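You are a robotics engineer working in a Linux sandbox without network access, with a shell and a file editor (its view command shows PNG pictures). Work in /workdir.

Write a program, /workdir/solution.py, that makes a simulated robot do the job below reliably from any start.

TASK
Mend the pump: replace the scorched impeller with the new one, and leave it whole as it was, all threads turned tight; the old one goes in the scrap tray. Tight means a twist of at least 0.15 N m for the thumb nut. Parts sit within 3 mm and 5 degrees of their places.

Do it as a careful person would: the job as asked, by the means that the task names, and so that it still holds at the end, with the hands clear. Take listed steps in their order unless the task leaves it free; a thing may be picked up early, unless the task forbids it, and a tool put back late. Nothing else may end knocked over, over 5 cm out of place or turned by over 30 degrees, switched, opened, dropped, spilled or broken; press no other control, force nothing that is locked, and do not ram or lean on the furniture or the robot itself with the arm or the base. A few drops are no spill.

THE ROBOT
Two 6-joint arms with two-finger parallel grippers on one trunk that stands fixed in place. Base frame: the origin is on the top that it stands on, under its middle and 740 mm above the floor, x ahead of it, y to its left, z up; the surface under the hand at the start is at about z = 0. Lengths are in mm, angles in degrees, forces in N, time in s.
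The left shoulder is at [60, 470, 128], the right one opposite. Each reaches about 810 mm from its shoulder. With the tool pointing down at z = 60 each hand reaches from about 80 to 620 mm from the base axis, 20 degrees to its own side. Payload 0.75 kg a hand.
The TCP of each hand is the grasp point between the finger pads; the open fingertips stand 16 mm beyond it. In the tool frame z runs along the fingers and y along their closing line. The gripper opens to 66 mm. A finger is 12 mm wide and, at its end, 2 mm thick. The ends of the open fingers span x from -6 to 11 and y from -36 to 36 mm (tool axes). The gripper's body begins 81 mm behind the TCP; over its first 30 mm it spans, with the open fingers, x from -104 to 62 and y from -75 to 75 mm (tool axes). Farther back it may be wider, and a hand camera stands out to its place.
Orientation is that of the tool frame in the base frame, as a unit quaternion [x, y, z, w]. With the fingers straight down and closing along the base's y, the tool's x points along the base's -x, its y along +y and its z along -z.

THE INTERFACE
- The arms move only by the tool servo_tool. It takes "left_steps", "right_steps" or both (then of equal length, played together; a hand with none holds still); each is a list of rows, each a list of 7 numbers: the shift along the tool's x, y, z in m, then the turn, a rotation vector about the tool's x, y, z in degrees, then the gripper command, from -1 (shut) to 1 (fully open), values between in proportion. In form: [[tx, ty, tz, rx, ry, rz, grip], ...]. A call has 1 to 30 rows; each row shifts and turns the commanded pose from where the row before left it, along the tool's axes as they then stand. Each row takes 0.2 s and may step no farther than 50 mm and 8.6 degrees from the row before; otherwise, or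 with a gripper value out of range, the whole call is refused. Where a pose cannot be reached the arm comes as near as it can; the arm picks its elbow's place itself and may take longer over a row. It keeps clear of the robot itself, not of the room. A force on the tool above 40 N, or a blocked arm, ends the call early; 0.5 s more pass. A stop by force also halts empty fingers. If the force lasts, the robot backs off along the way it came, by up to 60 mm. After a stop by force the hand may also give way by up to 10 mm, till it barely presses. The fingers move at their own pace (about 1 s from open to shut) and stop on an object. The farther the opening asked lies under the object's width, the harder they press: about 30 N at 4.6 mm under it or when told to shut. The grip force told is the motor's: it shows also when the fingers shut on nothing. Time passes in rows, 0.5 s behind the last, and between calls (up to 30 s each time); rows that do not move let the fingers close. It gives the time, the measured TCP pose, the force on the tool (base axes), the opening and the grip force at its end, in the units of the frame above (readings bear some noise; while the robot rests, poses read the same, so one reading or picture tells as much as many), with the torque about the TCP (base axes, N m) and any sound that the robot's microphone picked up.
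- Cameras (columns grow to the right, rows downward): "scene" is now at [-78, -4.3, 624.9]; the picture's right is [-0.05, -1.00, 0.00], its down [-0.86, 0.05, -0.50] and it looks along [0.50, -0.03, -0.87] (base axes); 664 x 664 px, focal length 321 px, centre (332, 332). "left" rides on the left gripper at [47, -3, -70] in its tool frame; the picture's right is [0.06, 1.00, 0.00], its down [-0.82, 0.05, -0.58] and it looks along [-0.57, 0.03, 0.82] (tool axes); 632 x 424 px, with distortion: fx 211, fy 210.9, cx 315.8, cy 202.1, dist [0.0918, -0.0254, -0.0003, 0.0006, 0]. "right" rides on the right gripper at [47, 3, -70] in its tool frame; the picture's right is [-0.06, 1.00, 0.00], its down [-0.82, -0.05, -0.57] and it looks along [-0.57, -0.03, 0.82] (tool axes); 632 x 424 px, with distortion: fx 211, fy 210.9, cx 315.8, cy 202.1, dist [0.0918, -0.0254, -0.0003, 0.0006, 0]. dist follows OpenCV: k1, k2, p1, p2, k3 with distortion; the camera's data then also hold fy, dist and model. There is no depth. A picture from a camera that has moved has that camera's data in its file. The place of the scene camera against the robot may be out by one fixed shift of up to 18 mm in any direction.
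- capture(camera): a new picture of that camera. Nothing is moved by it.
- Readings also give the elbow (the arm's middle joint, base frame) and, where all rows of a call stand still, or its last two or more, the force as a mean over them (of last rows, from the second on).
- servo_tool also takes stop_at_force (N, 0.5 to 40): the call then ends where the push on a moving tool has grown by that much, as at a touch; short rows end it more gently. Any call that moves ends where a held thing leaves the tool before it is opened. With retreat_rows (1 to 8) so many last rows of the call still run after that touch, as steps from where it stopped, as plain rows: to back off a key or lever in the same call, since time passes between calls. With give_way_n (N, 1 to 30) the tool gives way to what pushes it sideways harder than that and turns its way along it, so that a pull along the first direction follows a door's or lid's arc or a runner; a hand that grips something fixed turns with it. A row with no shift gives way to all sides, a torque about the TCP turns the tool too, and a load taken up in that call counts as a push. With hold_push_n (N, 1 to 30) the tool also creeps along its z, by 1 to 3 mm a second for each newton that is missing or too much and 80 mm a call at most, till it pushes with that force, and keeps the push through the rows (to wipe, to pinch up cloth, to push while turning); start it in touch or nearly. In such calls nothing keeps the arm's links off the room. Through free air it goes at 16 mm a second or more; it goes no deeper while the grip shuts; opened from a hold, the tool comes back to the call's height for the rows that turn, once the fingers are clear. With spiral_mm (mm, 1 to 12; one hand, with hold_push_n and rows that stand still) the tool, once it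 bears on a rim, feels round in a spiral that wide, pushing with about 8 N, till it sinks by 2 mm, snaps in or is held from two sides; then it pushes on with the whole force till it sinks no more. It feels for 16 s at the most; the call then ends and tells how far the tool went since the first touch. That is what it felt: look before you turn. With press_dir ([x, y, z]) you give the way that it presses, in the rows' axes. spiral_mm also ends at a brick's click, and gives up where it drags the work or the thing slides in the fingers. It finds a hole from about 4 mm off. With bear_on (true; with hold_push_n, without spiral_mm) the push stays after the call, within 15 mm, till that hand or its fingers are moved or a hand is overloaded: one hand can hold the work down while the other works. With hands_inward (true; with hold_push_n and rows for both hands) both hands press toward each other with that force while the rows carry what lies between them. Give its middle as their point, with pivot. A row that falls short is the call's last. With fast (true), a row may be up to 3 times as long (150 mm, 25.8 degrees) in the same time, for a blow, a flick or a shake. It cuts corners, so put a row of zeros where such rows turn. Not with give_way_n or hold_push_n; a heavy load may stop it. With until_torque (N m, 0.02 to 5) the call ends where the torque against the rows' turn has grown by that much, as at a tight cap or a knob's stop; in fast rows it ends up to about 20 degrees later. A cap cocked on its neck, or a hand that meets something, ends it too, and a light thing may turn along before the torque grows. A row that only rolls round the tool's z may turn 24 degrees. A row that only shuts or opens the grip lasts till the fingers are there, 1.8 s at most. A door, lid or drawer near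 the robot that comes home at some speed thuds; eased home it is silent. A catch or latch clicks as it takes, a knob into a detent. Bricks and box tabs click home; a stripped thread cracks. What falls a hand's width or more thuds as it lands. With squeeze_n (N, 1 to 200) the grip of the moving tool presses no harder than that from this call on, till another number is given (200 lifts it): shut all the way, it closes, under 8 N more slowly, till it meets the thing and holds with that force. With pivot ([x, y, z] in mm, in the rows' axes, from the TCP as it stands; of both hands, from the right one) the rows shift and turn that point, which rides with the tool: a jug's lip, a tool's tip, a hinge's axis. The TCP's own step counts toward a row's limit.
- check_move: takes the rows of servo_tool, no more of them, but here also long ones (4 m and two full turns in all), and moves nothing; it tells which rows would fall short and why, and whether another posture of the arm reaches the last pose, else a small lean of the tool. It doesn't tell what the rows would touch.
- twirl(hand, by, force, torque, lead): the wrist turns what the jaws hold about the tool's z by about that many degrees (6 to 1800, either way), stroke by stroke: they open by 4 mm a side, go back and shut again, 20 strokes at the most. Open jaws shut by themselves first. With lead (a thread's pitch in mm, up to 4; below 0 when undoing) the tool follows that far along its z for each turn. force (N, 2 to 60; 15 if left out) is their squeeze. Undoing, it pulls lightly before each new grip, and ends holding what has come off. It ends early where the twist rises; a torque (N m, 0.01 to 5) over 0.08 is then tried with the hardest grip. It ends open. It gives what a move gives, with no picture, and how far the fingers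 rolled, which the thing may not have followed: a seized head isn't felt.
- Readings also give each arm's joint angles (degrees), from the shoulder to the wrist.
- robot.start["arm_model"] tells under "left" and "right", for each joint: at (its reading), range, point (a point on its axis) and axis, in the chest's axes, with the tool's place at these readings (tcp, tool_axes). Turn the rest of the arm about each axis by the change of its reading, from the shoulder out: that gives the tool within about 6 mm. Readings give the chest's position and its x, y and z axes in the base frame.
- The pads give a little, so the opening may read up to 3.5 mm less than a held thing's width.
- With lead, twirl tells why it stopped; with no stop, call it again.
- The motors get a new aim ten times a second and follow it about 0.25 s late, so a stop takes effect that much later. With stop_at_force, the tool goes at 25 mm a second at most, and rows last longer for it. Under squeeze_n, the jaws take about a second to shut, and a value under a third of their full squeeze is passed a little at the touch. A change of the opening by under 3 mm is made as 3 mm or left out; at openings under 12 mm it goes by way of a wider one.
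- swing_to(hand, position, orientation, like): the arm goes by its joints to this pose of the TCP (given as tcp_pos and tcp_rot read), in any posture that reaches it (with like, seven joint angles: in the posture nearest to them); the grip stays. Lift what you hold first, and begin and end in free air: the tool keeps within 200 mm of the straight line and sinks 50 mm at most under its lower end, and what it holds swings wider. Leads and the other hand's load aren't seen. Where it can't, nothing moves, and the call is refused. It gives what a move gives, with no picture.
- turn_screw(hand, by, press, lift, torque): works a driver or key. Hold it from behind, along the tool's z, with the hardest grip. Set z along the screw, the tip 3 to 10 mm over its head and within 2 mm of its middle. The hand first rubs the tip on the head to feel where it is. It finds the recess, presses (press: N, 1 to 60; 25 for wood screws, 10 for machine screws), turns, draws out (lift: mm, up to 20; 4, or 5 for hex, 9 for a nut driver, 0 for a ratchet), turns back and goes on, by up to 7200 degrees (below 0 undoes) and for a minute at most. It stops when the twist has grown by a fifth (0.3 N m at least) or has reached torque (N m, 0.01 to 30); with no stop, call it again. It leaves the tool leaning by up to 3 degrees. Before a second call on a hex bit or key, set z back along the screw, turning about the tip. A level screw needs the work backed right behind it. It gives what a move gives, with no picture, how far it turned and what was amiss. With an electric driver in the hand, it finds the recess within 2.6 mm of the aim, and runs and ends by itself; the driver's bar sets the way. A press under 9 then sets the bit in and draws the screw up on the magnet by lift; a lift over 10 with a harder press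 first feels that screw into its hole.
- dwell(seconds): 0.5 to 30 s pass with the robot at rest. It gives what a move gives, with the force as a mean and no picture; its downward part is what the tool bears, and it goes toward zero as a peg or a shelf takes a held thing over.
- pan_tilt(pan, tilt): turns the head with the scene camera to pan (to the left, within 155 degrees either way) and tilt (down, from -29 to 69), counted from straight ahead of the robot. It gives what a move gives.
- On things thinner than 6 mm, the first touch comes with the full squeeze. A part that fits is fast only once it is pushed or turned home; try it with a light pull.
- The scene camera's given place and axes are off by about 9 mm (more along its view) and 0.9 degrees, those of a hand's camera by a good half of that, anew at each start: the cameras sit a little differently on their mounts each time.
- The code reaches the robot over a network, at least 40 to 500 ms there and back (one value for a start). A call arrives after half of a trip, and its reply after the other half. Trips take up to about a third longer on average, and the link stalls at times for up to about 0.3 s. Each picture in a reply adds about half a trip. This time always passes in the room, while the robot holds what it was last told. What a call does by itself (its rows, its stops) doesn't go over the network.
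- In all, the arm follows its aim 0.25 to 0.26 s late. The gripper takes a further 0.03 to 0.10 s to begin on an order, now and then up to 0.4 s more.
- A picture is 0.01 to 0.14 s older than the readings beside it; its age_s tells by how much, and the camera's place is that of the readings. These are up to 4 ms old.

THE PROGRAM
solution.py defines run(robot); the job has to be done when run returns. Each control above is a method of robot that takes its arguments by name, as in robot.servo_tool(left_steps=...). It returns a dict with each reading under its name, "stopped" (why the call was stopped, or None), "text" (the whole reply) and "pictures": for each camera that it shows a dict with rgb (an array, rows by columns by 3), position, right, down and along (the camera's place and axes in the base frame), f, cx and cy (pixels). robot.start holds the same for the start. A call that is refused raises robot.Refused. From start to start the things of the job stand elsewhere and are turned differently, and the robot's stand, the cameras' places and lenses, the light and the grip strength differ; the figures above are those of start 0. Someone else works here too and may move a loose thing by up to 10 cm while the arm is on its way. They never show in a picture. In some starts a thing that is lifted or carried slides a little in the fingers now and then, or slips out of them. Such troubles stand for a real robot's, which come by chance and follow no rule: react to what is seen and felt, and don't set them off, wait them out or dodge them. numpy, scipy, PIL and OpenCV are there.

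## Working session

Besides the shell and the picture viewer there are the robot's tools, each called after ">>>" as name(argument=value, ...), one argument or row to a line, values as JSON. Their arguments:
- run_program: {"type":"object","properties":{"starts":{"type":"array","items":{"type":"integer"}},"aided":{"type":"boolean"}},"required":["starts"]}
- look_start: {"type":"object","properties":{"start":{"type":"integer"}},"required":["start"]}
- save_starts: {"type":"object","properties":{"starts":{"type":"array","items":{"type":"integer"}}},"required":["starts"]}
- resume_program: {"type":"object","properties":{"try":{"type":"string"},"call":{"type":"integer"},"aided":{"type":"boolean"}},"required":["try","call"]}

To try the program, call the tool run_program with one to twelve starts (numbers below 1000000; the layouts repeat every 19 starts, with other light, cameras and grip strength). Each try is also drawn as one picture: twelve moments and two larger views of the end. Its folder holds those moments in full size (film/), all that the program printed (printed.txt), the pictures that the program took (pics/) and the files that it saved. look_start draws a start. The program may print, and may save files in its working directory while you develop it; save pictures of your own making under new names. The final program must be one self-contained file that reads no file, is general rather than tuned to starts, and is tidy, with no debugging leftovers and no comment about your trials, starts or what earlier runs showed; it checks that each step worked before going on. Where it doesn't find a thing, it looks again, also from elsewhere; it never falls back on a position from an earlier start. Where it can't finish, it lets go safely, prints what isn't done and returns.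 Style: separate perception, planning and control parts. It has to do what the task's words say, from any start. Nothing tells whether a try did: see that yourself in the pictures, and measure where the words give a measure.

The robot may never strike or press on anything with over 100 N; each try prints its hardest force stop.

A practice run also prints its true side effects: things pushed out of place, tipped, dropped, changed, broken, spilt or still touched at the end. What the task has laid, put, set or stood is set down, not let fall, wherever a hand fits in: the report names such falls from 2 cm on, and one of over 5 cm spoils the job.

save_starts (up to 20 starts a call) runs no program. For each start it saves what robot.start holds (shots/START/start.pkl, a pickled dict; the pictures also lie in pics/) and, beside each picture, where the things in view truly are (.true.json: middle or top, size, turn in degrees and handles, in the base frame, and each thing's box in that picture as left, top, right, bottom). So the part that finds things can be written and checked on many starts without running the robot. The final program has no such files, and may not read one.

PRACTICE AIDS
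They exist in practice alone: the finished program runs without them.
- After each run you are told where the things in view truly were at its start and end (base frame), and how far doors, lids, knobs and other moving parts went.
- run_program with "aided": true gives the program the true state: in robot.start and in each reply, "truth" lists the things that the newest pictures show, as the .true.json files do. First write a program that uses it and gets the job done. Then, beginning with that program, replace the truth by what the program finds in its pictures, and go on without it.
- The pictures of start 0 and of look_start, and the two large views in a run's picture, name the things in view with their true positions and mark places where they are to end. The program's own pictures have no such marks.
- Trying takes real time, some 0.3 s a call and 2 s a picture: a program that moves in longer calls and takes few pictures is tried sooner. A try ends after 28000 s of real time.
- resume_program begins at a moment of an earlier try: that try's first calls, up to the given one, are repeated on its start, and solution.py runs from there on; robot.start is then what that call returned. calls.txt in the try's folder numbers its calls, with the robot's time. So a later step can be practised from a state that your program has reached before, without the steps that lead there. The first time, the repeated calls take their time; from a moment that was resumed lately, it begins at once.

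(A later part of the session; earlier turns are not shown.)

```bash
cd /workdir; ./tr.sh 045_start98 294 400 | cut -c1-200; cat src/5_planning.py
```

```text
[294 t519 p76]     track scorched impeller 0.84 115 [-0.24  0.06  0.53 -0.05 -0.13  0.07]
[294 t519 p76]     find scorched impeller 0.84 115 [ 286.71 -348.79   13.03    0.2    -0.07 -179.77]
[294 t519 p76] ===== 6 fit the new impeller p housing [400.0, -229.0, 39.0] y-121.0 t0;  impeller [159.0, -56.0, 9.0] y-51.0 t0; thumb nut [384.0, -23.0, 18.0] y151.0 t0;
[294 t519 p76] PICK_UP
[294 t519 p76] ENGAGE
[294 t519 p76] REST
[295 t526 p76]   follow 25 r tip [156.13 -57.21  52.95] F[-1.5 -3.  -1. ] gap 51.6 err [-0.17 -2.22 -7.05] j [  78.   19.   95.   -2.   67. -109.]
[296 t526 p77]     track new impeller 0.86 118 [0.04 0.01 0.11 0.2  0.06 0.08]
[296 t526 p77]     find new impeller 0.86 118 [158.3  -53.39  -0.01   0.18  -0.19 129.33]
[296 t526 p77] ENGAGE
[296 t526 p77] REST
[297 t533 p77]   follow 22 r tip [158.77 -57.11  40.45] F[-1.1 -1.2  0.8] gap 51.6 err [ 0.47 -3.14 -8.55] j [77. 20. 96. -1. 65. 41.]
[298 t533 p78]     track new impeller 0.93 126 [-0.01  0.    0.05  0.18 -0.06 -0.01]
[298 t533 p78]     find new impeller 0.93 126 [ 158.36  -53.21   -0.22    0.16    0.19 -140.3 ]
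[298 t533 p78] CLOSE_IN
[299 t535 p78]   follow 5 r tip [158.75 -52.47  20.97] F[0.  1.7 1.1] gap 51.6 err [ 0.32  0.88 -1.81] j [77. 22. 97. -2. 61. 41.]
[301 t537 p78]   settle 2 [-0.37 -0.4  -0.81 -0.71 -0.09  0.1 ] [ 0.1  1.1 -0.3]
[302 t537 p79]     track new impeller 0.92 123 [-0.29 -0.05  0.04  0.51 -0.03 -0.22]
[302 t537 p79]     track new impeller 0.91 122 [-0.01 -0.    0.1   0.22 -0.01  0.01]
[303 t539 p79]   follow 6 r tip [160.51 -52.36   8.76] F[-1.9 -3.4 19.2] gap 52.2 err [2.4  0.93 7.35] j [77. 23. 98. -2. 58. 41.]
[303 t539 p79]   settle 0 [ 2.4   0.93  7.35  0.18 -0.17 -0.67] [-1.9 -3.4 19.2]
[305 t540 p80]     track new impeller 0.88 118 [-0.19 -0.01 -0.21  0.48 -0.03 -0.07]
[305 t540 p80]     track new impeller 0.87 117 [-0.    0.01  0.04  0.28  0.02  0.01]
[306 t541 p80]   settle 1 [ 2.57  1.54  7.52  0.32 -0.1  -0.12] [ 0.  -6.5 14. ]
[308 t542 p81]     track new impeller 0.86 115 [-0.1  -0.02 -0.21  0.36 -0.08  0.04]
[308 t542 p81]     track new impeller 0.85 114 [ 0.    0.01  0.04  0.24 -0.02  0.01]
[308 t542 p81] PRINT the fingers do not get round the new impeller; trying again
[308 t542 p81] RECOVER
[310 t545 p81]   roll 1 (0, 62.0) True twist 0.0 r tip [159.05 -51.2    9.04] F[-2.6 -0.5 -0.8] gap 61.6
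[311 t548 p81]   follow 12 r tip [157.49 -52.13  45.96] F[ 0.2 -1.  -2.1] gap 61.6 err [-1.51 -0.79 -8.08] j [77. 20. 95. -1. 65. 40.]
[311 t548 p81] PICK_UP
[311 t548 p81] ENGAGE
[311 t548 p81] REST
[312 t550 p81]   roll 1 (0, 52) True twist -0.04 r tip [157.03 -51.57  46.96] F[-0.3  0.6 -1.9] gap 51.6
[313 t553 p81]   follow 13 r tip [157.41 -53.89  44.72] F[ 0.   0.7 -2.4] gap 51.6 err [-0.29 -0.16 -3.84] j [ 77.  20.  96.  -1.  64. 130.]
[314 t553 p82]     track new impeller 0.9 122 [ 0.01 -0.01 -0.06  0.12  0.07 -0.  ]
[314 t553 p82]     find new impeller 0.9 122 [158.19 -53.84  -0.49   0.14  -0.1  129.64]
[314 t553 p82] CLOSE_IN
[315 t556 p82]   follow 6 r tip [159.45 -54.02  18.74] F[-0.8  1.1  0.5] gap 51.6 err [ 1.23 -0.06 -3.77] j [ 77.  22.  98.  -1.  60. 130.]
[318 t559 p82]   settle 3 [ 0.71 -0.16 -1.16 -0.08  0.17  0.07] [ 1.9  1.7 -1.2]
[319 t559 p83]     track new impeller 0.87 116 [-0.05  0.27 -0.08  0.27  0.33 -0.26]
[319 t559 p83]     track new impeller 0.86 115 [ 0.01 -0.01 -0.11  0.14  0.12 -0.  ]
[320 t562 p83]   follow 6 r tip [158.34 -52.8    8.64] F[-2.3 -3.7 15.9] gap 51.0 err [0.03 0.67 7.82] j [ 77.  23.  99.  -2.  58. 132.]
[320 t562 p83]   settle 0 [ 0.03  0.67  7.82  0.53 -0.45 -0.3 ] [-2.3 -3.7 15.9]
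[322 t562 p84]     track new impeller 0.81 109 [-0.22  0.01  0.33  0.07  0.22  0.17]
[322 t562 p84]     track new impeller 0.81 108 [ 0.   -0.02 -0.09  0.07  0.12 -0.01]
[323 t564 p84]   settle 1 [ 0.3   2.73  7.57  1.27 -0.3  -0.38] [-2.9 -5.1 15.7]
[325 t564 p85]     track new impeller 0.81 108 [-0.15  0.06  0.23  0.28  0.25  0.09]
[325 t564 p85]     track new impeller 0.81 109 [ 0.01 -0.01 -0.08  0.14  0.12  0.03]
[325 t564 p85] PRINT the fingers do not get round the new impeller; trying again
[325 t564 p85] RECOVER
[327 t566 p85]   roll 1 (0, 61.6) True twist 0.02 r tip [154.52 -48.39   8.45] F[-4.1 -2.3  2.9] gap 61.0
[328 t570 p85]   follow 12 r tip [153.46 -48.81  46.56] F[ 0.4 -0.2 -0.5] gap 61.6 err [-1.01 -0.31 -6.89] j [ 78.  19.  96.  -1.  63. 131.]
[328 t570 p85] PICK_UP
[328 t570 p85] ENGAGE
[328 t570 p85] REST
[329 t571 p85]   roll 1 (0, 52) True twist -0.02 r tip [152.81 -49.01  47.44] F[ 0.2  0.5 -1.8] gap 51.6
[330 t572 p85]   follow 1 r tip [157.61 -52.28  47.84] F[-0.6  0.5 -2. ] gap 51.6 err [-0.38  1.36 -0.87] j [ 77.  19.  96.  -1.  64. 130.]
[331 t572 p86]     track new impeller 0.88 120 [-0.   -0.   -0.03  0.12  0.1  -0.02]
[331 t572 p86]     find new impeller 0.88 120 [157.86 -53.56  -0.43   0.17  -0.09 129.19]
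[331 t572 p86] CLOSE_IN
[332 t575 p86]   follow 7 r tip [157.19 -55.46  17.64] F[0.1 1.1 2.2] gap 51.6 err [-0.66 -1.71 -4.93] j [ 77.  22.  98.  -1.  60. 131.]
[337 t579 p86]   settle 5 [-0.47  0.45  0.68  0.44 -0.15 -0.08] [ 0.6  3.  -1.1]
[338 t579 p87]     track new impeller 0.87 117 [ 0.15  0.14 -0.1   0.05  0.18  0.21]
[338 t579 p87]     track new impeller 0.87 117 [-0.   -0.   -0.03  0.07  0.11  0.  ]
[339 t582 p87]   follow 6 r tip [158.25 -51.18   8.87] F[-2.5 -2.9 17.1] gap 50.8 err [0.19 2.   7.93] j [ 77.  23.  99.  -1.  57. 131.]
[339 t582 p87]   settle 0 [ 0.19  2.    7.93  0.95 -0.08 -0.28] [-2.5 -2.9 17.1]
[341 t582 p88]     track new impeller 0.88 117 [-0.22  0.02  0.09  0.02  0.32  0.09]
[341 t582 p88]     track new impeller 0.86 114 [-0.01  0.01 -0.01  0.03  0.14  0.01]
[343 t585 p88]   settle 2 [ 0.26  2.17  7.72  1.   -0.27  0.12] [-2.1 -4.  13.1]
[345 t585 p89]     track new impeller 0.77 103 [ 0.11  0.15  0.03  0.37  0.06 -0.06]
[345 t585 p89]     track new impeller 0.77 103 [ 0.01 -0.01 -0.07  0.16  0.07  0.01]
[345 t585 p89] PRINT the fingers do not get round the new impeller; trying again
[345 t585 p89] RECOVER
[347 t588 p89]   roll 1 (0, 61.8) True twist 0.01 r tip [154.46 -52.53   9.24] F[-3.2 -2.8  6.1] gap 61.2
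[348 t591 p89]   follow 12 r tip [154.51 -54.78  45.45] F[ 0.5 -0.8 -1.7] gap 61.6 err [ 0.09 -1.92 -8.78] j [ 78.  20.  95.  -1.  65. 131.]
[348 t591 p89] PICK_UP
[348 t591 p89] ENGAGE
[348 t591 p89] REST
[349 t592 p89]   roll 1 (0, 52) True twist 0.03 r tip [153.87 -54.42  46.95] F[ 0.4  0.7 -1.3] gap 51.6
[351 t601 p89]   follow 39 r tip [158.03 -55.27  46.56] F[-0.8 -2.1 -1.3] gap 51.6 err [-0.01 -1.64 -1.9 ] j [  77.   20.   96.   -1.   65. -139.]
[352 t601 p90]     track new impeller 0.87 118 [0.04 0.02 0.08 0.21 0.06 0.01]
[352 t601 p90]     find new impeller 0.87 118 [158.08 -53.32  -0.21   0.18  -0.2  129.42]
[352 t601 p90] CLOSE_IN
[353 t605 p90]   follow 6 r tip [158.48 -54.83  13.08] F[0.3 0.8 1.5] gap 51.6 err [ 0.44 -1.03 -9.72] j [  77.   23.   97.   -1.   61. -139.]
[359 t610 p90]   settle 6 [-0.27  0.18  0.76 -0.2  -0.07  0.02] [ 0.3 -0.8 -0.4]
[360 t610 p91]     track new impeller 0.9 120 [-0.21  0.32  0.44  0.44  0.2   0.07]
[360 t610 p91]     track new impeller 0.88 118 [0.04 0.01 0.06 0.2  0.06 0.01]
[361 t612 p91]   follow 6 r tip [158.59 -52.87  11.04] F[-4.  -4.5 20.7] gap 52.0 err [0.61 0.06 9.25] j [  77.   23.   99.   -1.   58. -138.]
[361 t612 p91]   settle 0 [ 0.61  0.06  9.25  0.46 -0.14 -0.76] [-4.  -4.5 20.7]
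[363 t613 p92]     track new impeller 0.89 119 [-0.27 -0.28 -0.06  0.44  0.41  0.01]
[363 t613 p92]     track new impeller 0.87 116 [0.09 0.03 0.15 0.2  0.13 0.02]
[364 t614 p92]   settle 1 [ 1.34  1.29  9.29  0.75 -0.22 -0.32] [-2.1 -8.2 17.6]
[366 t615 p93]     track new impeller 0.83 111 [-0.03  0.15 -0.19  0.62  0.19 -0.09]
[366 t615 p93]     track new impeller 0.81 108 [0.14 0.07 0.26 0.26 0.08 0.01]
[366 t615 p93] PRINT the fingers do not get round the new impeller; trying again
[366 t615 p93] RECOVER
[368 t618 p93]   roll 1 (0, 62.0) True twist 0.01 r tip [159.3  -51.77  11.24] F[ 0.2 -0.7 -0.5] gap 61.6
[369 t622 p93]   follow 12 r tip [158.45 -52.31  49.96] F[-0.5 -1.  -2.6] gap 61.6 err [-0.82 -0.42 -6.27] j [  77.   19.   95.   -1.   65. -140.]
[369 t622 p93] PICK_UP
[369 t622 p93] ENGAGE
[369 t622 p93] REST
[370 t623 p93]   roll 1 (0, 52) True twist -0.02 r tip [158.04 -51.76  51.34] F[-0.4  0.3 -1.6] gap 51.6
[371 t624 p93]   follow 1 r tip [157.91 -53.84  43.66] F[0.4 0.7 0.6] gap 51.6 err [-0.08 -0.21 -5.78] j [  77.   20.   96.   -1.   65. -140.]
[372 t624 p94]     track new impeller 0.91 124 [-0.01 -0.01 -0.05  0.23  0.06  0.05]
[372 t624 p94]     find new impeller 0.91 124 [157.96 -53.21   0.36   0.19  -0.22 129.24]
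[372 t624 p94] CLOSE_IN
[373 t627 p94]   follow 6 r tip [157.56 -54.18  18.85] F[ 0.  -1.   1.7] gap 51.6 err [-0.35 -0.7  -4.52] j [  77.   22.   97.   -1.   61. -140.]
[376 t629 p94]   settle 3 [-0.24  0.5  -0.62 -0.08 -0.09  0.11] [ 0.8  2.6 -2.4]
[377 t629 p95]     track new impeller 0.89 119 [-0.89 -0.45 -1.79 -0.17  0.69  0.27]
[377 t629 p95]     track new impeller 0.85 114 [ 0.77  0.59  1.58  0.22  0.05 -0.  ]
[378 t632 p95]   follow 6 r tip [158.83 -53.27  11.14] F[-1.9 -5.5 19.4] gap 52.2 err [ 0.91 -0.34  9.48] j [  77.   22.   99.   -1.   58. -139.]
[378 t632 p95]   settle 0 [ 0.91 -0.34  9.48  0.53  0.01 -0.66] [-1.9 -5.5 19.4]
[380 t632 p96]     track new impeller 0.88 117 [-0.34 -0.18  0.04  0.24  0.37 -0.03]
[380 t632 p96]     track new impeller 0.87 117 [ 0.06  0.02  0.12  0.15  0.13 -0.01]
[381 t634 p96]   settle 1 [ 1.12  0.03  9.33  0.61 -0.13 -0.14] [-2.4 -8.2 15.3]
[383 t634 p97]     track new impeller 0.9 121 [-0.05 -0.05 -0.13  0.45  0.34 -0.06]
[383 t634 p97]     track new impeller 0.91 121 [0.1  0.05 0.19 0.2  0.14 0.04]
[383 t634 p97] PRINT the fingers do not get round the new impeller; trying again
[383 t634 p97] RECOVER
[385 t637 p97]   roll 1 (0, 61.6) True twist -0.02 r tip [157.34 -51.01  11.35] F[-0.8 -0.5  1.7] gap 61.6
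[386 t640 p97]   follow 12 r tip [156.23 -51.41  50.24] F[-0.4 -1.3 -2.5] gap 61.6 err [-0.99 -0.36 -6.11] j [  77.   19.   96.   -1.   64. -141.]
[386 t640 p97] PICK_UP
[386 t640 p97] ENGAGE
[386 t640 p97] REST
[387 t641 p97]   roll 1 (0, 52) True twist -0.01 r tip [156.39 -51.3   50.84] F[ 0.6 -1.3 -2. ] gap 51.6
[388 t645 p97]   follow 14 r tip [158.59 -52.79  43.34] F[ 0.2 -1.7 -0.2] gap 51.6 err [ 0.71  0.81 -6.03] j [ 77.  20.  95.  -1.  64. -50.]
[389 t645 p98]     track new impeller 0.94 128 [-0.    0.01  0.03  0.17 -0.   -0.01]
[389 t645 p98]     find new impeller 0.94 128 [158.1  -53.03  -0.08   0.09  -0.19 129.51]
[389 t645 p98] CLOSE_IN
[390 t648 p98]   follow 6 r tip [156.94 -53.42  19.53] F[0.2 0.9 2.2] gap 51.6 err [-1.15 -0.23 -3.39] j [ 78.  22.  97.  -1.  61. -49.]
[393 t651 p98]   settle 3 [-0.45  0.58 -0.48  0.16 -0.15  0.14] [ 0.9  2.3 -1.7]
[394 t651 p99]     track new impeller 0.9 120 [-0.19 -0.14 -0.14  0.46  0.36 -0.09]
[394 t651 p99]     track new impeller 0.88 118 [ 0.02 -0.02  0.2   0.18  0.07 -0.05]
[395 t653 p99]   follow 6 r tip [158.91 -52.13  10.93] F[-3.5 -7.  20.7] gap 50.4 err [0.86 0.96 9.45] j [ 77.  23.  99.  -2.  58. -48.]
[395 t653 p99]   settle 0 [ 0.86  0.96  9.45  0.66 -0.25 -0.62] [-3.5 -7.  20.7]
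[397 t654 p100]     track new impeller 0.82 110 [ 0.   -0.02 -0.05  0.54  0.24  0.  ]
[397 t654 p100]     track new impeller 0.84 112 [ 0.03 -0.02  0.19  0.25  0.08 -0.02]
[398 t655 p100]   settle 1 [ 0.77  2.09  9.34  0.9  -0.22 -0.44] [-0.5 -4.3 15.6]
[400 t656 p101]     track new impeller 0.83 111 [-0.28  0.27 -0.29  0.55  0.23  0.18]
[400 t656 p101]     track new impeller 0.83 111 [ 0.03 -0.03  0.24  0.21  0.06 -0.03]
[400 t656 p101] PRINT GIVING UP the fingers do not get round the new impeller
[400 t656 p101] Traceback (most recent call last):
[400 t656 p101] RECOVER
# ======================================================================================== planning

FALLEN = 35             # a thing that leans by more has fallen over
TOUCH = 2.5             # N beyond the arm's friction


@dataclass(eq=False)
class Thing:
    """A loose thing: on its seat in the pump's frame, or else last seen at pose."""
    part: Part
    seat: np.ndarray = None
    pose: np.ndarray = None


class Block(NamedTuple):
    """An obstacle: a rectangle, widened by a radius, that reaches up to a top."""
    pose: np.ndarray
    top: float
    radius: float = 0
    half: tuple = (0, 0)

    def distances(self, points):
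        out = abs(apply(inv(upright(self.pose)), points)[:, :2]) - self.half
        return np.hypot(*np.maximum(out, 0).T) + np.minimum(out.max(1), 0) - self.radius


@dataclass
class World:
    """What is known of the bench."""
    pump: np.ndarray = None
    mat: np.ndarray = None
    mat_half: np.ndarray = None
    clutter: np.ndarray = None      # points of the mat's level that are better kept away from
    snags: list = field(default_factory=list)       # where the fingertips were in grips that failed
    nuts: list = field(default_factory=lambda: [Thing(NUT, seat) for seat in NUT_SEATS])
    housing: Thing = field(default_factory=lambda: Thing(HOUSING, HOUSING_SEAT))
    old: Thing = field(default_factory=lambda: Thing(OLD_IMPELLER, IMPELLER_SEAT))
    new: Thing = field(default_factory=lambda: Thing(NEW_IMPELLER))
    tray: Thing = field(default_factory=lambda: Thing(TRAY))

    @property
    def things(self):
        return [*self.nuts, self.housing, self.old, self.new, self.tray]

    def pose_of(self, thing):
        return thing.pose if thing.seat is None else self.pump @ thing.seat

    def inset(self, points):
        """How far the points lie inside the mat."""
        return (self.mat_half - abs(apply(inv(self.mat), points)[..., :2])).min(-1)

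    def from_clutter(self, points):
        return cKDTree(self.clutter).query(points[..., :2])[0]

    def avoid(self, point):
        self.clutter = np.vstack([self.clutter, point[:2]])

    def pump_shape(self, unsure=None):
        """The motor with all that sits on it; the edges of the unsure thing are left out."""
        shape = Shape().join(MOTOR, at())
        for thing in self.things:
            if thing.seat is not None:
                shape.join(thing.part.shape, thing.seat, edges=thing is not unsure)
        return shape

    def blocks(self, *ignored):
        blocks = [Block(self.pump, 25, half=(55, 70)), Block(self.pump @ at(y=-30), 58, half=(24, 30)),
                  Block(self.pump, 89, 36), *(Block(self.pump @ at(*stud), STUD_TOP, 9) for stud in STUDS)]
        for thing in self.things:
            pose = self.pose_of(thing)
            if pose is None or thing in ignored:
                continue
            top = apply(pose, thing.part.hull)[:, 2].max()
            if thing.part is HOUSING and tilt_of(pose) < FALLEN:
                blocks += [Block(pose, top, 14), Block(pose, top - 29, 56),
                           Block(pose @ at(x=-50), top - 32, half=(18, 10))]
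            elif thing.part is TRAY:
                blocks += [Block(pose @ at(side * x, side * y), top, half=(60 - x, 48 - y))
                           for x, y in ((58, 0), (0, 46)) for side in (1, -1)]
            else:
                blocks.append(Block(thing.part.stood(pose), top, thing.part.radius))
        return blocks

    def landing(self, thing):
        """Where a thing comes down if it falls straight from its pose."""
        place = thing.part.stood(thing.pose)
        tops = [block.top for block in self.blocks(thing) if block.distances(place[None, :3, 3])[0] < 0]
        return at(*place[:2, 3], min(max(tops, default=MAT_Z), place[2, 3]))

    def walls(self):
        """What the hand must keep off: the robot's mast and the leaflet that leans back behind the mat."""
        return [Block(at(), 2000, 45),
                *(Block(self.mat @ at(x=self.mat_half[0] + 114 + .7 * low), top, half=(100, 900))
                  for low, top in ((0, 60), (60, 120), (120, 2000)))]

    def within_bounds(self, point):
        """Whether a loose thing may lie here: on the mat or near it, but not behind it."""
        return self.inset(point) > -130 and apply(inv(self.mat), point)[0] < self.mat_half[0] + 10

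    def may_lie(self, part, pose):
        """Whether a part at this pose is neither sunk into the bench nor into a wall."""
        hull = apply(pose, part.hull)
        return hull[:, 2].min() > -15 and clearance(hull, self.walls()) > -10

    def in_tray(self, thing):
        return thing.pose is not None and self.tray.pose is not None and bool(
            np.all(abs(apply(inv(self.tray.pose) @ thing.pose, thing.part.centre)[:2]) < (42, 30)))


def tool_at(height, yaw):
    """The tool pointing down, with its fingertips at this height."""
    return at(z=height + TIP, yaw=yaw) @ np.diag([-1., 1, -1, 1])


def fingertips(gap):
    return np.array([[PAD[0], side * (gap / 2 + 1), TIP] for side in (1, -1)])


def gripper_points(gap):
    """Points on the outside of the gripper, in the tool's frame."""
    points = []
    for back in range(0, 97, 8):
        widths = np.clip([-2.5 - .38 * back, PAD[0], 9.5 + .25 * back], -28, 28)
        sides = np.outer((1, -1), (gap / 2, gap / 2 + min(2 + .43 * back, 27))).ravel()
        points += itertools.product(widths, sides, [TIP - back])
    points += itertools.product((-25, 0, 25), np.linspace(-77, 77, 11), [-80])
    points += itertools.product((38, 50, 62), (-10, 10), [-72])
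    points += itertools.product(np.linspace(-115, -45, 6), (-30, -10, 10, 30), (-100, -150))
    return np.vstack([points, circle(45, 12) + [0, 0, -200]])


def hand_points(hand):
    points = gripper_points(hand.gap)
    if hand.load:
        points = np.vstack([points, apply(hand.hold, hand.load.part.hull)])
    return points


def clearance(points, blocks):
    return min((np.maximum(block.distances(points), points[:, 2] - block.top).min() for block in blocks),
               default=np.inf)


def lift_needed(points, blocks, margin=18, floor=40):
    lifts = [floor - points[:, 2].min()]
    for block in blocks:
        over = block.distances(points) < margin + 6
        if over.any():
            lifts.append(block.top + margin - points[over, 2].min())
    return max(lifts)


def plan_way(hand, goal, blocks):
    """Poses that lead to the goal over all blocks, and no higher than that takes."""
    poses, points = [hand.pose, *hand.route(goal)], hand_points(hand)
    lowest = min(hand.pose[2, 3], goal[2, 3])
    heights = np.array([max(lowest, T[2, 3] + lift_needed(apply(T, points), blocks)) for T in poses])
    heights[[0, -1]] = np.maximum(heights[[0, -1]], [hand.pose[2, 3], goal[2, 3]])
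    steps = np.arange(len(poses))
    heights = (heights - 22 * abs(steps[:, None] - steps)).max(1)
    way = [raised(T, z - T[2, 3]) for T, z in zip(poses, heights)]
    rise = between(hand.pose, way[0], 12, 7) if heights[0] > hand.pose[2, 3] + 1 else []
    drop = between(way[-1], goal, 12, 7) if heights[-1] > goal[2, 3] + 1 else []
    return rise + way[1:] + drop


def over_mat(tool, gap):
    """How far the hand keeps off the mat, even if it leans a few degrees more than is known."""
    points = gripper_points(gap)
    return (apply(tool, points)[:, 2] - MAT_Z - .13 * (TIP - points[:, 2])).min()


def pick_pose(hand, world, options, points, blocks, lift, extra_costs=None):
    """Of the tool's poses, the one to take: within reach, as clear of the blocks as may be and with little roll.

    It has to be within reach when drawn back by lift, too. Gives its index, or None.
    """
    walls, costs = world.walls(), {}
    for i, T in enumerate(options):
        room = min(clearance(apply(backed(T, h), points), blocks + walls) for h in (0, lift))
        if room > -12 and clearance(apply(T, points), walls) > 0 and hand.reaches(T, backed(T, lift)):
            extra = 0 if extra_costs is None else extra_costs[i]
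            costs[i] = 30 * max(0, 18 - room) + hand.roll_to(T) / 3 + 3 * max(0, 25 - hand.spare(T)[5]) + extra
    return min(costs, key=costs.get, default=None)


def hover_lift(part):
    """How far over its grip the hand stands to look at a part."""
    return part.height - part.hold + 32


def most_level(pose, grips):
    """Those grips in which the fingers close most nearly on a level line."""
    slopes = np.array([abs((pose @ grip)[2, 1]) for grip in grips])
    return list(itertools.compress(grips, slopes < slopes.min() + .1))


def slanted_grips(part, pose):
    """Grips from all sides, for a part that has fallen over or is hemmed in, with the fingers clear of the mat."""
    lying, grips = part.laid(pose), []
    for handle in part.handles:
        for grip in most_level(pose, handle):
            rise = max(0, 1.5 - over_mat(lying @ grip, part.opening))
            if rise < 4.5:
                grips.append(inv(lying) @ raised(lying @ grip, rise))
    return grips


def grip_cost(part, grip):
    """Grips from straight above are best: across an impeller's vanes, and with the camera over the housing's outlet."""
    turn = np.arctan2(-grip[0, 1], grip[1, 1]) * 360 / part.symmetry
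    return 4 * skew_of(grip) + part.fuss * (1 - np.cos(turn))


def snag_cost(world, pose, tips):
    """The risk that the fingertips, on their way round a thing at pose, come down on something higher."""
    room = world.from_clutter(tips) if world.inset(pose[:3, 3]) > 0 else -world.inset(tips)
    distances = [room.min(), *(np.linalg.norm(tips - snag, axis=1).min() for snag in world.snags)]
    return 10 * sum(max(0, 18 - distance) for distance in distances)


def grip_room(world, thing, grip):
    return clearance(apply(thing.pose @ grip, gripper_points(thing.part.opening)), world.blocks(thing))


def hovers(hand, part, tool):
    """Whether the hand stands ready to move in to this pose of the tool."""
    return within(offset(backed(hand.pose, -hover_lift(part)), tool), (12, 15, 14, 20))


def plan_grip(hand, world, thing):
    """The tool's pose in the thing's frame for gripping it, or None. It slants only where it has to."""
    part, pose, loose = thing.part, world.pose_of(thing), thing.seat is None

    def cost(grip):
        if not loose:
            return grip_cost(part, grip)
        risk = snag_cost(world, pose, apply(pose @ grip, fingertips(part.opening)))
        return grip_cost(part, grip) + risk - 200 * hovers(hand, part, pose @ grip)

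    def best(grips):
        i = pick_pose(hand, world, [pose @ grip for grip in grips], gripper_points(part.opening),
                      world.blocks(thing) if loose else [], hover_lift(part), [cost(grip) for grip in grips])
        return None if i is None else grips[i]

    straight = most_level(pose, [tool_at(part.hold, yaw) for yaw in part.yaws]) if tilt_of(pose) < FALLEN else []
    grip = best(straight)
    if loose and (grip is None or grip_room(world, thing, grip) < 4):
        return best(straight + slanted_grips(part, pose))
    return grip


def plan_put(hand, world, places, blocks):
    """Of the places for the hand's load, the one to take, or None."""
    part = hand.load.part
    best = pick_pose(hand, world, [T @ inv(hand.hold) for T in places], gripper_points(part.opening), blocks, 60)
    return None if best is None else places[best]


def plan_discard(hand, world, floor, blocks):
    """How to put the load on a floor with the tool pointing down, whichever way up it then lies. Or None."""
    part = hand.load.part
    held = tool_at(0, 0) @ hand.hold
    lying = part.laid(shifted(held, -apply(held, part.centre)), 0)
    return plan_put(hand, world, [T @ lying for T in turns_of(floor, 90)], blocks)


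def plan_set_down(hand, world, spot, blocks):
    """How to put the load on a spot of the mat: upright, or as nearly so as the hand can turn it. Or None."""
    part, grip = hand.load.part, inv(hand.hold)
    for lean in np.arange(0, max(skew_of(grip), 1), 5):
        leaning = part.laid(make(rot(np.radians(lean) * unit(np.cross([0, 0, 1], grip[:3, 2]) + 1e-9)), 0), 0)
        if skew_of(grip) < FALLEN or over_mat(spot @ leaning @ grip, part.opening) > -1:
            place = plan_put(hand, world, [T @ leaning for T in turns_of(spot, 30)], blocks)
            if place is not None:
                return place
    return None


def giving_way(force, limit=3):
    """The shift that eases a sideways force."""
    return .3 * beyond(force[:2], limit)


def plan_push(part, miss, force, home):
    """The next shift and turn of a load on its way down to a seat, which it misses by this offset.

    Where it bears on a rim it is kept there lightly and drawn across the middle, till it drops in.
    """
    bears = force[2] > TOUCH
    if miss[2] < part.entry - 5:
        sideways = giving_way(force)
    else:
        sideways = .4 * beyond(force[:2], 5) - (unit(miss[:2]) if bears else .5 * miss[:2])
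    if bears and not home:
        down = np.clip(.4 * (2.5 * TOUCH - force[2]), -2, 1.5)
    else:
        down = 1 if -1 < miss[2] - part.entry < 4 and np.hypot(*miss[:2]) > .8 else 3
    return [*sideways, -down], -.3 * beyond(miss[3:], .5)


def turns_of(pose, step):
    return [pose @ at(yaw=yaw) for yaw in range(0, 360, step)]


def ease(hand, poses):
    """How easily the hand gets to the poses of its TCP, pointing down: the least joint reserve."""
    return min(hand.spare(make(tool_at(0, 0)[:3, :3], T[:3, 3]))[:5].min() for T in poses)


def plan_parking(world, thing, hands):
    """A free spot on the mat, near the pump and within easy reach of all these hands. Or None.

    Nuts leave the best spot for the housing free.
    """
    part, blocks = thing.part, world.blocks(thing)
    if part is NUT and world.housing.seat is not None:
        reserved = plan_parking(world, world.housing, hands)
        blocks += [] if reserved is None else [Block(reserved, 0, HOUSING.radius)]
    grid = np.mgrid[-world.mat_half[0]:world.mat_half[0]:10, -world.mat_half[1]:world.mat_half[1]:10]
    spots = apply(world.mat, np.pad(grid.reshape(2, -1).T, ((0, 0), (0, 1))))
    if world.tray.pose is not None:
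        blocks.append(Block(world.tray.pose, 0, half=(60, 48)))
    for hand in hands:
        spots = spots[np.hypot(*(spots - hand.arm.points[0])[:, :2].T) < hand.arm.span]
    inset = world.inset(spots) - part.radius
    room = np.min([block.distances(spots) for block in blocks], 0) - part.radius
    tidy = world.from_clutter(spots) - part.radius
    from_pump = np.hypot(*(spots - world.pump[:3, 3])[:, :2].T)
    wishes = (inset, 40), (room, 42), (tidy, 25), (from_pump, 150)
    cost = from_pump + 20 * sum(np.maximum(0, wanted - value) for value, wanted in wishes)
    for margin, reserve in ((0, 20), (0, 10), (-.25 * part.radius, 10)):
        for i in np.argsort(cost):
            spot = at(*spots[i])
            tools = [raised(spot, part.hold + TIP + h) for h in (0, 70)]
            if min(inset[i], room[i] - 10, tidy[i] - 4) > margin and all(ease(h, tools) > reserve for h in hands):
                return spot
    return None
```

```bash
cd /workdir; python lv.py 045_start98 78 80 82 84 92 100 -c 3 -s 2 -r 160 60 470 300 -n; python - <<'E'
import cv2,numpy as np
im=cv2.imread('/workdir/v/a.png').astype(np.float32)
cv2.imwrite('/workdir/v/a.png',np.clip(im*1.6,0,255).astype(np.uint8))
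E
cat src/2_models.py | sed -n 120,279p
```

```text
    s.prism(rectangle(0, -44, 20, 16), 20, 58)
    corners = []
    for i in range(3):
        a, b, c = (STUDS[k % 3] for k in (i - 1, i, i + 1))
        normals = [unit([d[1], -d[0]]) for d in (b - a, c - b)]
        first, last = (np.degrees(np.arctan2(n[1], n[0])) for n in normals)
        s.ring([*b, 85], lobe, 8, (first, first + (last - first) % 360), thickness)
        for stretch in ((0, .22), (.78, 1)):
            s.line(*([*(b + (c - b) * t + lobe * normals[1]), 85] for t in stretch), 7, thickness)
        s.ring([0, 0, 85], body, 9, (last - 18, last + 18), thickness)
        corners += [b + lobe * n for n in (normals[0], unit(sum(normals)), normals[1])]
        s.cylinder(b, 2.44, 85, 119, 's', n_side=10)
        s.cylinder(b, 1.47, 119, STUD_TOP, 't', n=8)
    s.prism(corners, 85 - thickness, 85)
    s.cylinder([0, 0], body, 85 - thickness, 85)
    s.cylinder([0, 0], 27.75, 85, 88.26, 't', n=44)
    return s


def housing_shape():
    s = Shape()
    for stud, angle in zip(STUDS, STUD_ANGLES):
        s.cylinder(stud, 7.56, 0, 26.2, 'ts')
        s.ring([*stud, 26.2], 3.08, 12)
        s.sole(stud, 7.56, 20)
        s.prism(apply(at(yaw=angle), np.pad(rectangle(36, 0, 6, 2), ((0, 0), (0, 1))))[:, :2], 0, 24)
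    s.cylinder([0, 0], 32.6, 0, 3, 'b', n=60)
    s.sole([0, 0], 28.3, 50)
    s.cylinder([0, 0], 31, 3, 26.4, 'ts', n=60)
    s.cylinder([0, 0], 12.77, 26, 51, 's')
    s.cylinder([0, 0], 12.98, 51, 56.24, 't', n=36)
    s.ring([0, 0, 56.24], 9.83, 30)
    outlet = Shape()
    outlet.cylinder([0, 0], 9.49, 26, 62, 's', n_side=14)
    outlet.cylinder([0, 0], 10, 62, 68)
    return s.join(outlet, make(rot([0, -np.pi / 2, 0]), [0, 0, 12.75]))


def nut_shape():
    s = Shape()
    s.cylinder([0, 0], 11.37, 4.3, 14, 'tbs', n=36, n_side=3)
    s.cylinder([0, 0], 7, 0, 4.3, 'bs', n=22, n_side=2)
    for z in (0, 14):
        s.ring([0, 0, z], 2.7, 12)
    return s


def impeller_shape():
    s, vane = Shape(), Shape()
    s.cylinder([0, 0], 22.03, 0, 2.5, 'o', n=48)
    s.sole([0, 0], 22.03, 48)
    s.sole([0, 0], 3.2, 12)
    s.cylinder([0, 0], 7.4, 0, 15.8, 't', n=24)
    s.cylinder([0, 0], 6.31, 0, 17, 't')
    vane.prism(rectangle(13.72, 0, 7.72, 1.2), 0, 11.9)
    for y in (-1.2, 1.2):
        vane.line([8, y, 11.9], [20.5, y, 11.9], 6)
    for yaw in range(0, 360, 90):
        s.join(vane, at(yaw=yaw))
    return s


def tray_shape():
    s = Shape()
    for k in (1, -1):
        s.line([-50, 47.5 * k, 28], [50, 47.5 * k, 28], 20)
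        s.line([60 * k, -38, 28], [60 * k, 38, 28], 16)
    s.hulls.append(np.array([[*p, 28] for p in rectangle(0, 0, 60, 47.5)]))
    return s


def finger_shape(gap):
    """The fingers as the hand camera sees them, in the tool's frame."""
    s = Shape()
    corners = np.array([[8.42, 2.06, TIP], [8.42, -.1, TIP], [-1.34, -.1, TIP],
                        [-17.82, 4.56, -30], [13.76, 13.14, -10]]) + [0, gap / 2, 0]
    for side in (1, -1):
        c = corners * [1, side, 1]
        s.line(c[1], c[2], 6)
        s.line(c[0], c[4], 20)
        s.line(c[2], c[3], 30)
        s.hulls.append(c)
    return s


def grips_about(middle, yaws=range(0, 360, 15), pitches=(*range(-150, 151, 10), 180)):
    """Poses of the tool with the middle between the ends of its pads. At a pitch of 180 it comes from above."""
    return [middle @ at(yaw=yaw) @ pitched(pitch) @ at(*-PAD) for yaw in yaws for pitch in pitches]


def lug_grips(stud, angle):
    """Grips on a lug of the housing, from outside."""
    lug, pitches = at(*stud, 13, angle), np.arange(0, 131, 10)
    return grips_about(lug, [0], -pitches) + grips_about(lug, [180], pitches)


@dataclass(frozen=True, eq=False)
class Part:
    """A kind of loose thing. Its frame lies in the middle of its foot, z up."""
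    name: str
    shape: Shape
    colour: str
    radius: float
    height: float
    middle: float           # the height of what the cameras mostly see of it
    area: float             # of what they see, in square mm
    symmetry: int           # it looks the same after a turn by this angle
    plumb: float            # a measured lean below this angle is put down to noise
    yaws: tuple = ()        # of the tool, when it grips the part from above
    fuss: float = 0         # how much it matters that the tool has the first of these
    hold: float = 0         # the height of the fingertips in that grip
    handles: tuple = ()     # for each place where it can be gripped at a slant, those grips
    gaps: tuple = ()        # the gaps at which the fingers stop on it
    opening: float = 0      # their gap around it
    entry: float = 0        # it first meets the pump this far over its seat
    falls: tuple = ()       # the tilts at which it may lie after a fall, each with a turn about its axis

    @property
    def centre(self):
        return np.array([0, 0, self.middle])

    @property
    def hull(self):
        return np.vstack(self.shape.hulls)

    def laid(self, T, level=MAT_Z):
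        """T raised or lowered till the part lies on the level."""
        return raised(T, level - apply(T, self.hull)[:, 2].min())

    def stood(self, T):
        """T made upright about the part's centre."""
        return at(*(apply(T, self.centre) - self.centre), yaw_of(T))


NUT = Part('thumb nut', nut_shape(), 'brass', 11.4, 14, 11, 480, 15, 11,
           yaws=tuple(range(0, 360, 15)), hold=4.8, gaps=(21.3, 12.6), opening=32, entry=12,
           handles=(grips_about(at(z=8.8)),
                    grips_about(at(z=7) @ pitched(90) @ at(yaw=90), (0, 180), range(0, 360, 10))),
           falls=((90, 0), (180, 0)))
NUT_FLIP = at(z=18.3) @ pitched(180)    # turns a nut over, leaving its knurled part in place
HOUSING = Part('housing', housing_shape(), 'white', 62, 56, 26, 4500, 360, 0,
               yaws=(0, 25, -25), fuss=400, hold=30, gaps=(23.8, 13.4), opening=42, entry=38,
               handles=(grips_about(at(z=38), pitches=(*range(110, 151, 10), 180, *range(210, 251, 10))),
                        *map(lug_grips, STUDS, STUD_ANGLES)),
               falls=((180, 0), *((tilt, way * spin) for way in (1, -1)
                                  for tilt, spin in ((141, 142), (145, 112), (124, 57), (90, 57), (90, 133)))))
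NEW_IMPELLER, OLD_IMPELLER = (
    Part(name, impeller_shape(), colour, 22, 17, 6, 1500, 90, 5,
         yaws=(0, 90, 180, 270), fuss=300, hold=1.5, gaps=(42.3,), opening=52, entry=14,
         handles=(grips_about(at(z=5.5)),), falls=((92, 0), (122, 45), (153, 45), (162, 0), (180, 0)))
    for name, colour in (('new impeller', 'blue'), ('scorched impeller', 'brown')))
TRAY = Part('scrap tray', tray_shape(), 'red', 70, 28, 20, 11400, 180, 20)
TRAY_FLOOR = 4.

MOTOR = motor_shape()
MOTOR_CENTRE = np.array([0, 0, 100.])
IMPELLER_SEAT, HOUSING_SEAT = at(z=89.3), at(z=85)
NUT_SEATS = [at(*stud, 111, angle) for stud, angle in zip(STUDS, STUD_ANGLES)]
```

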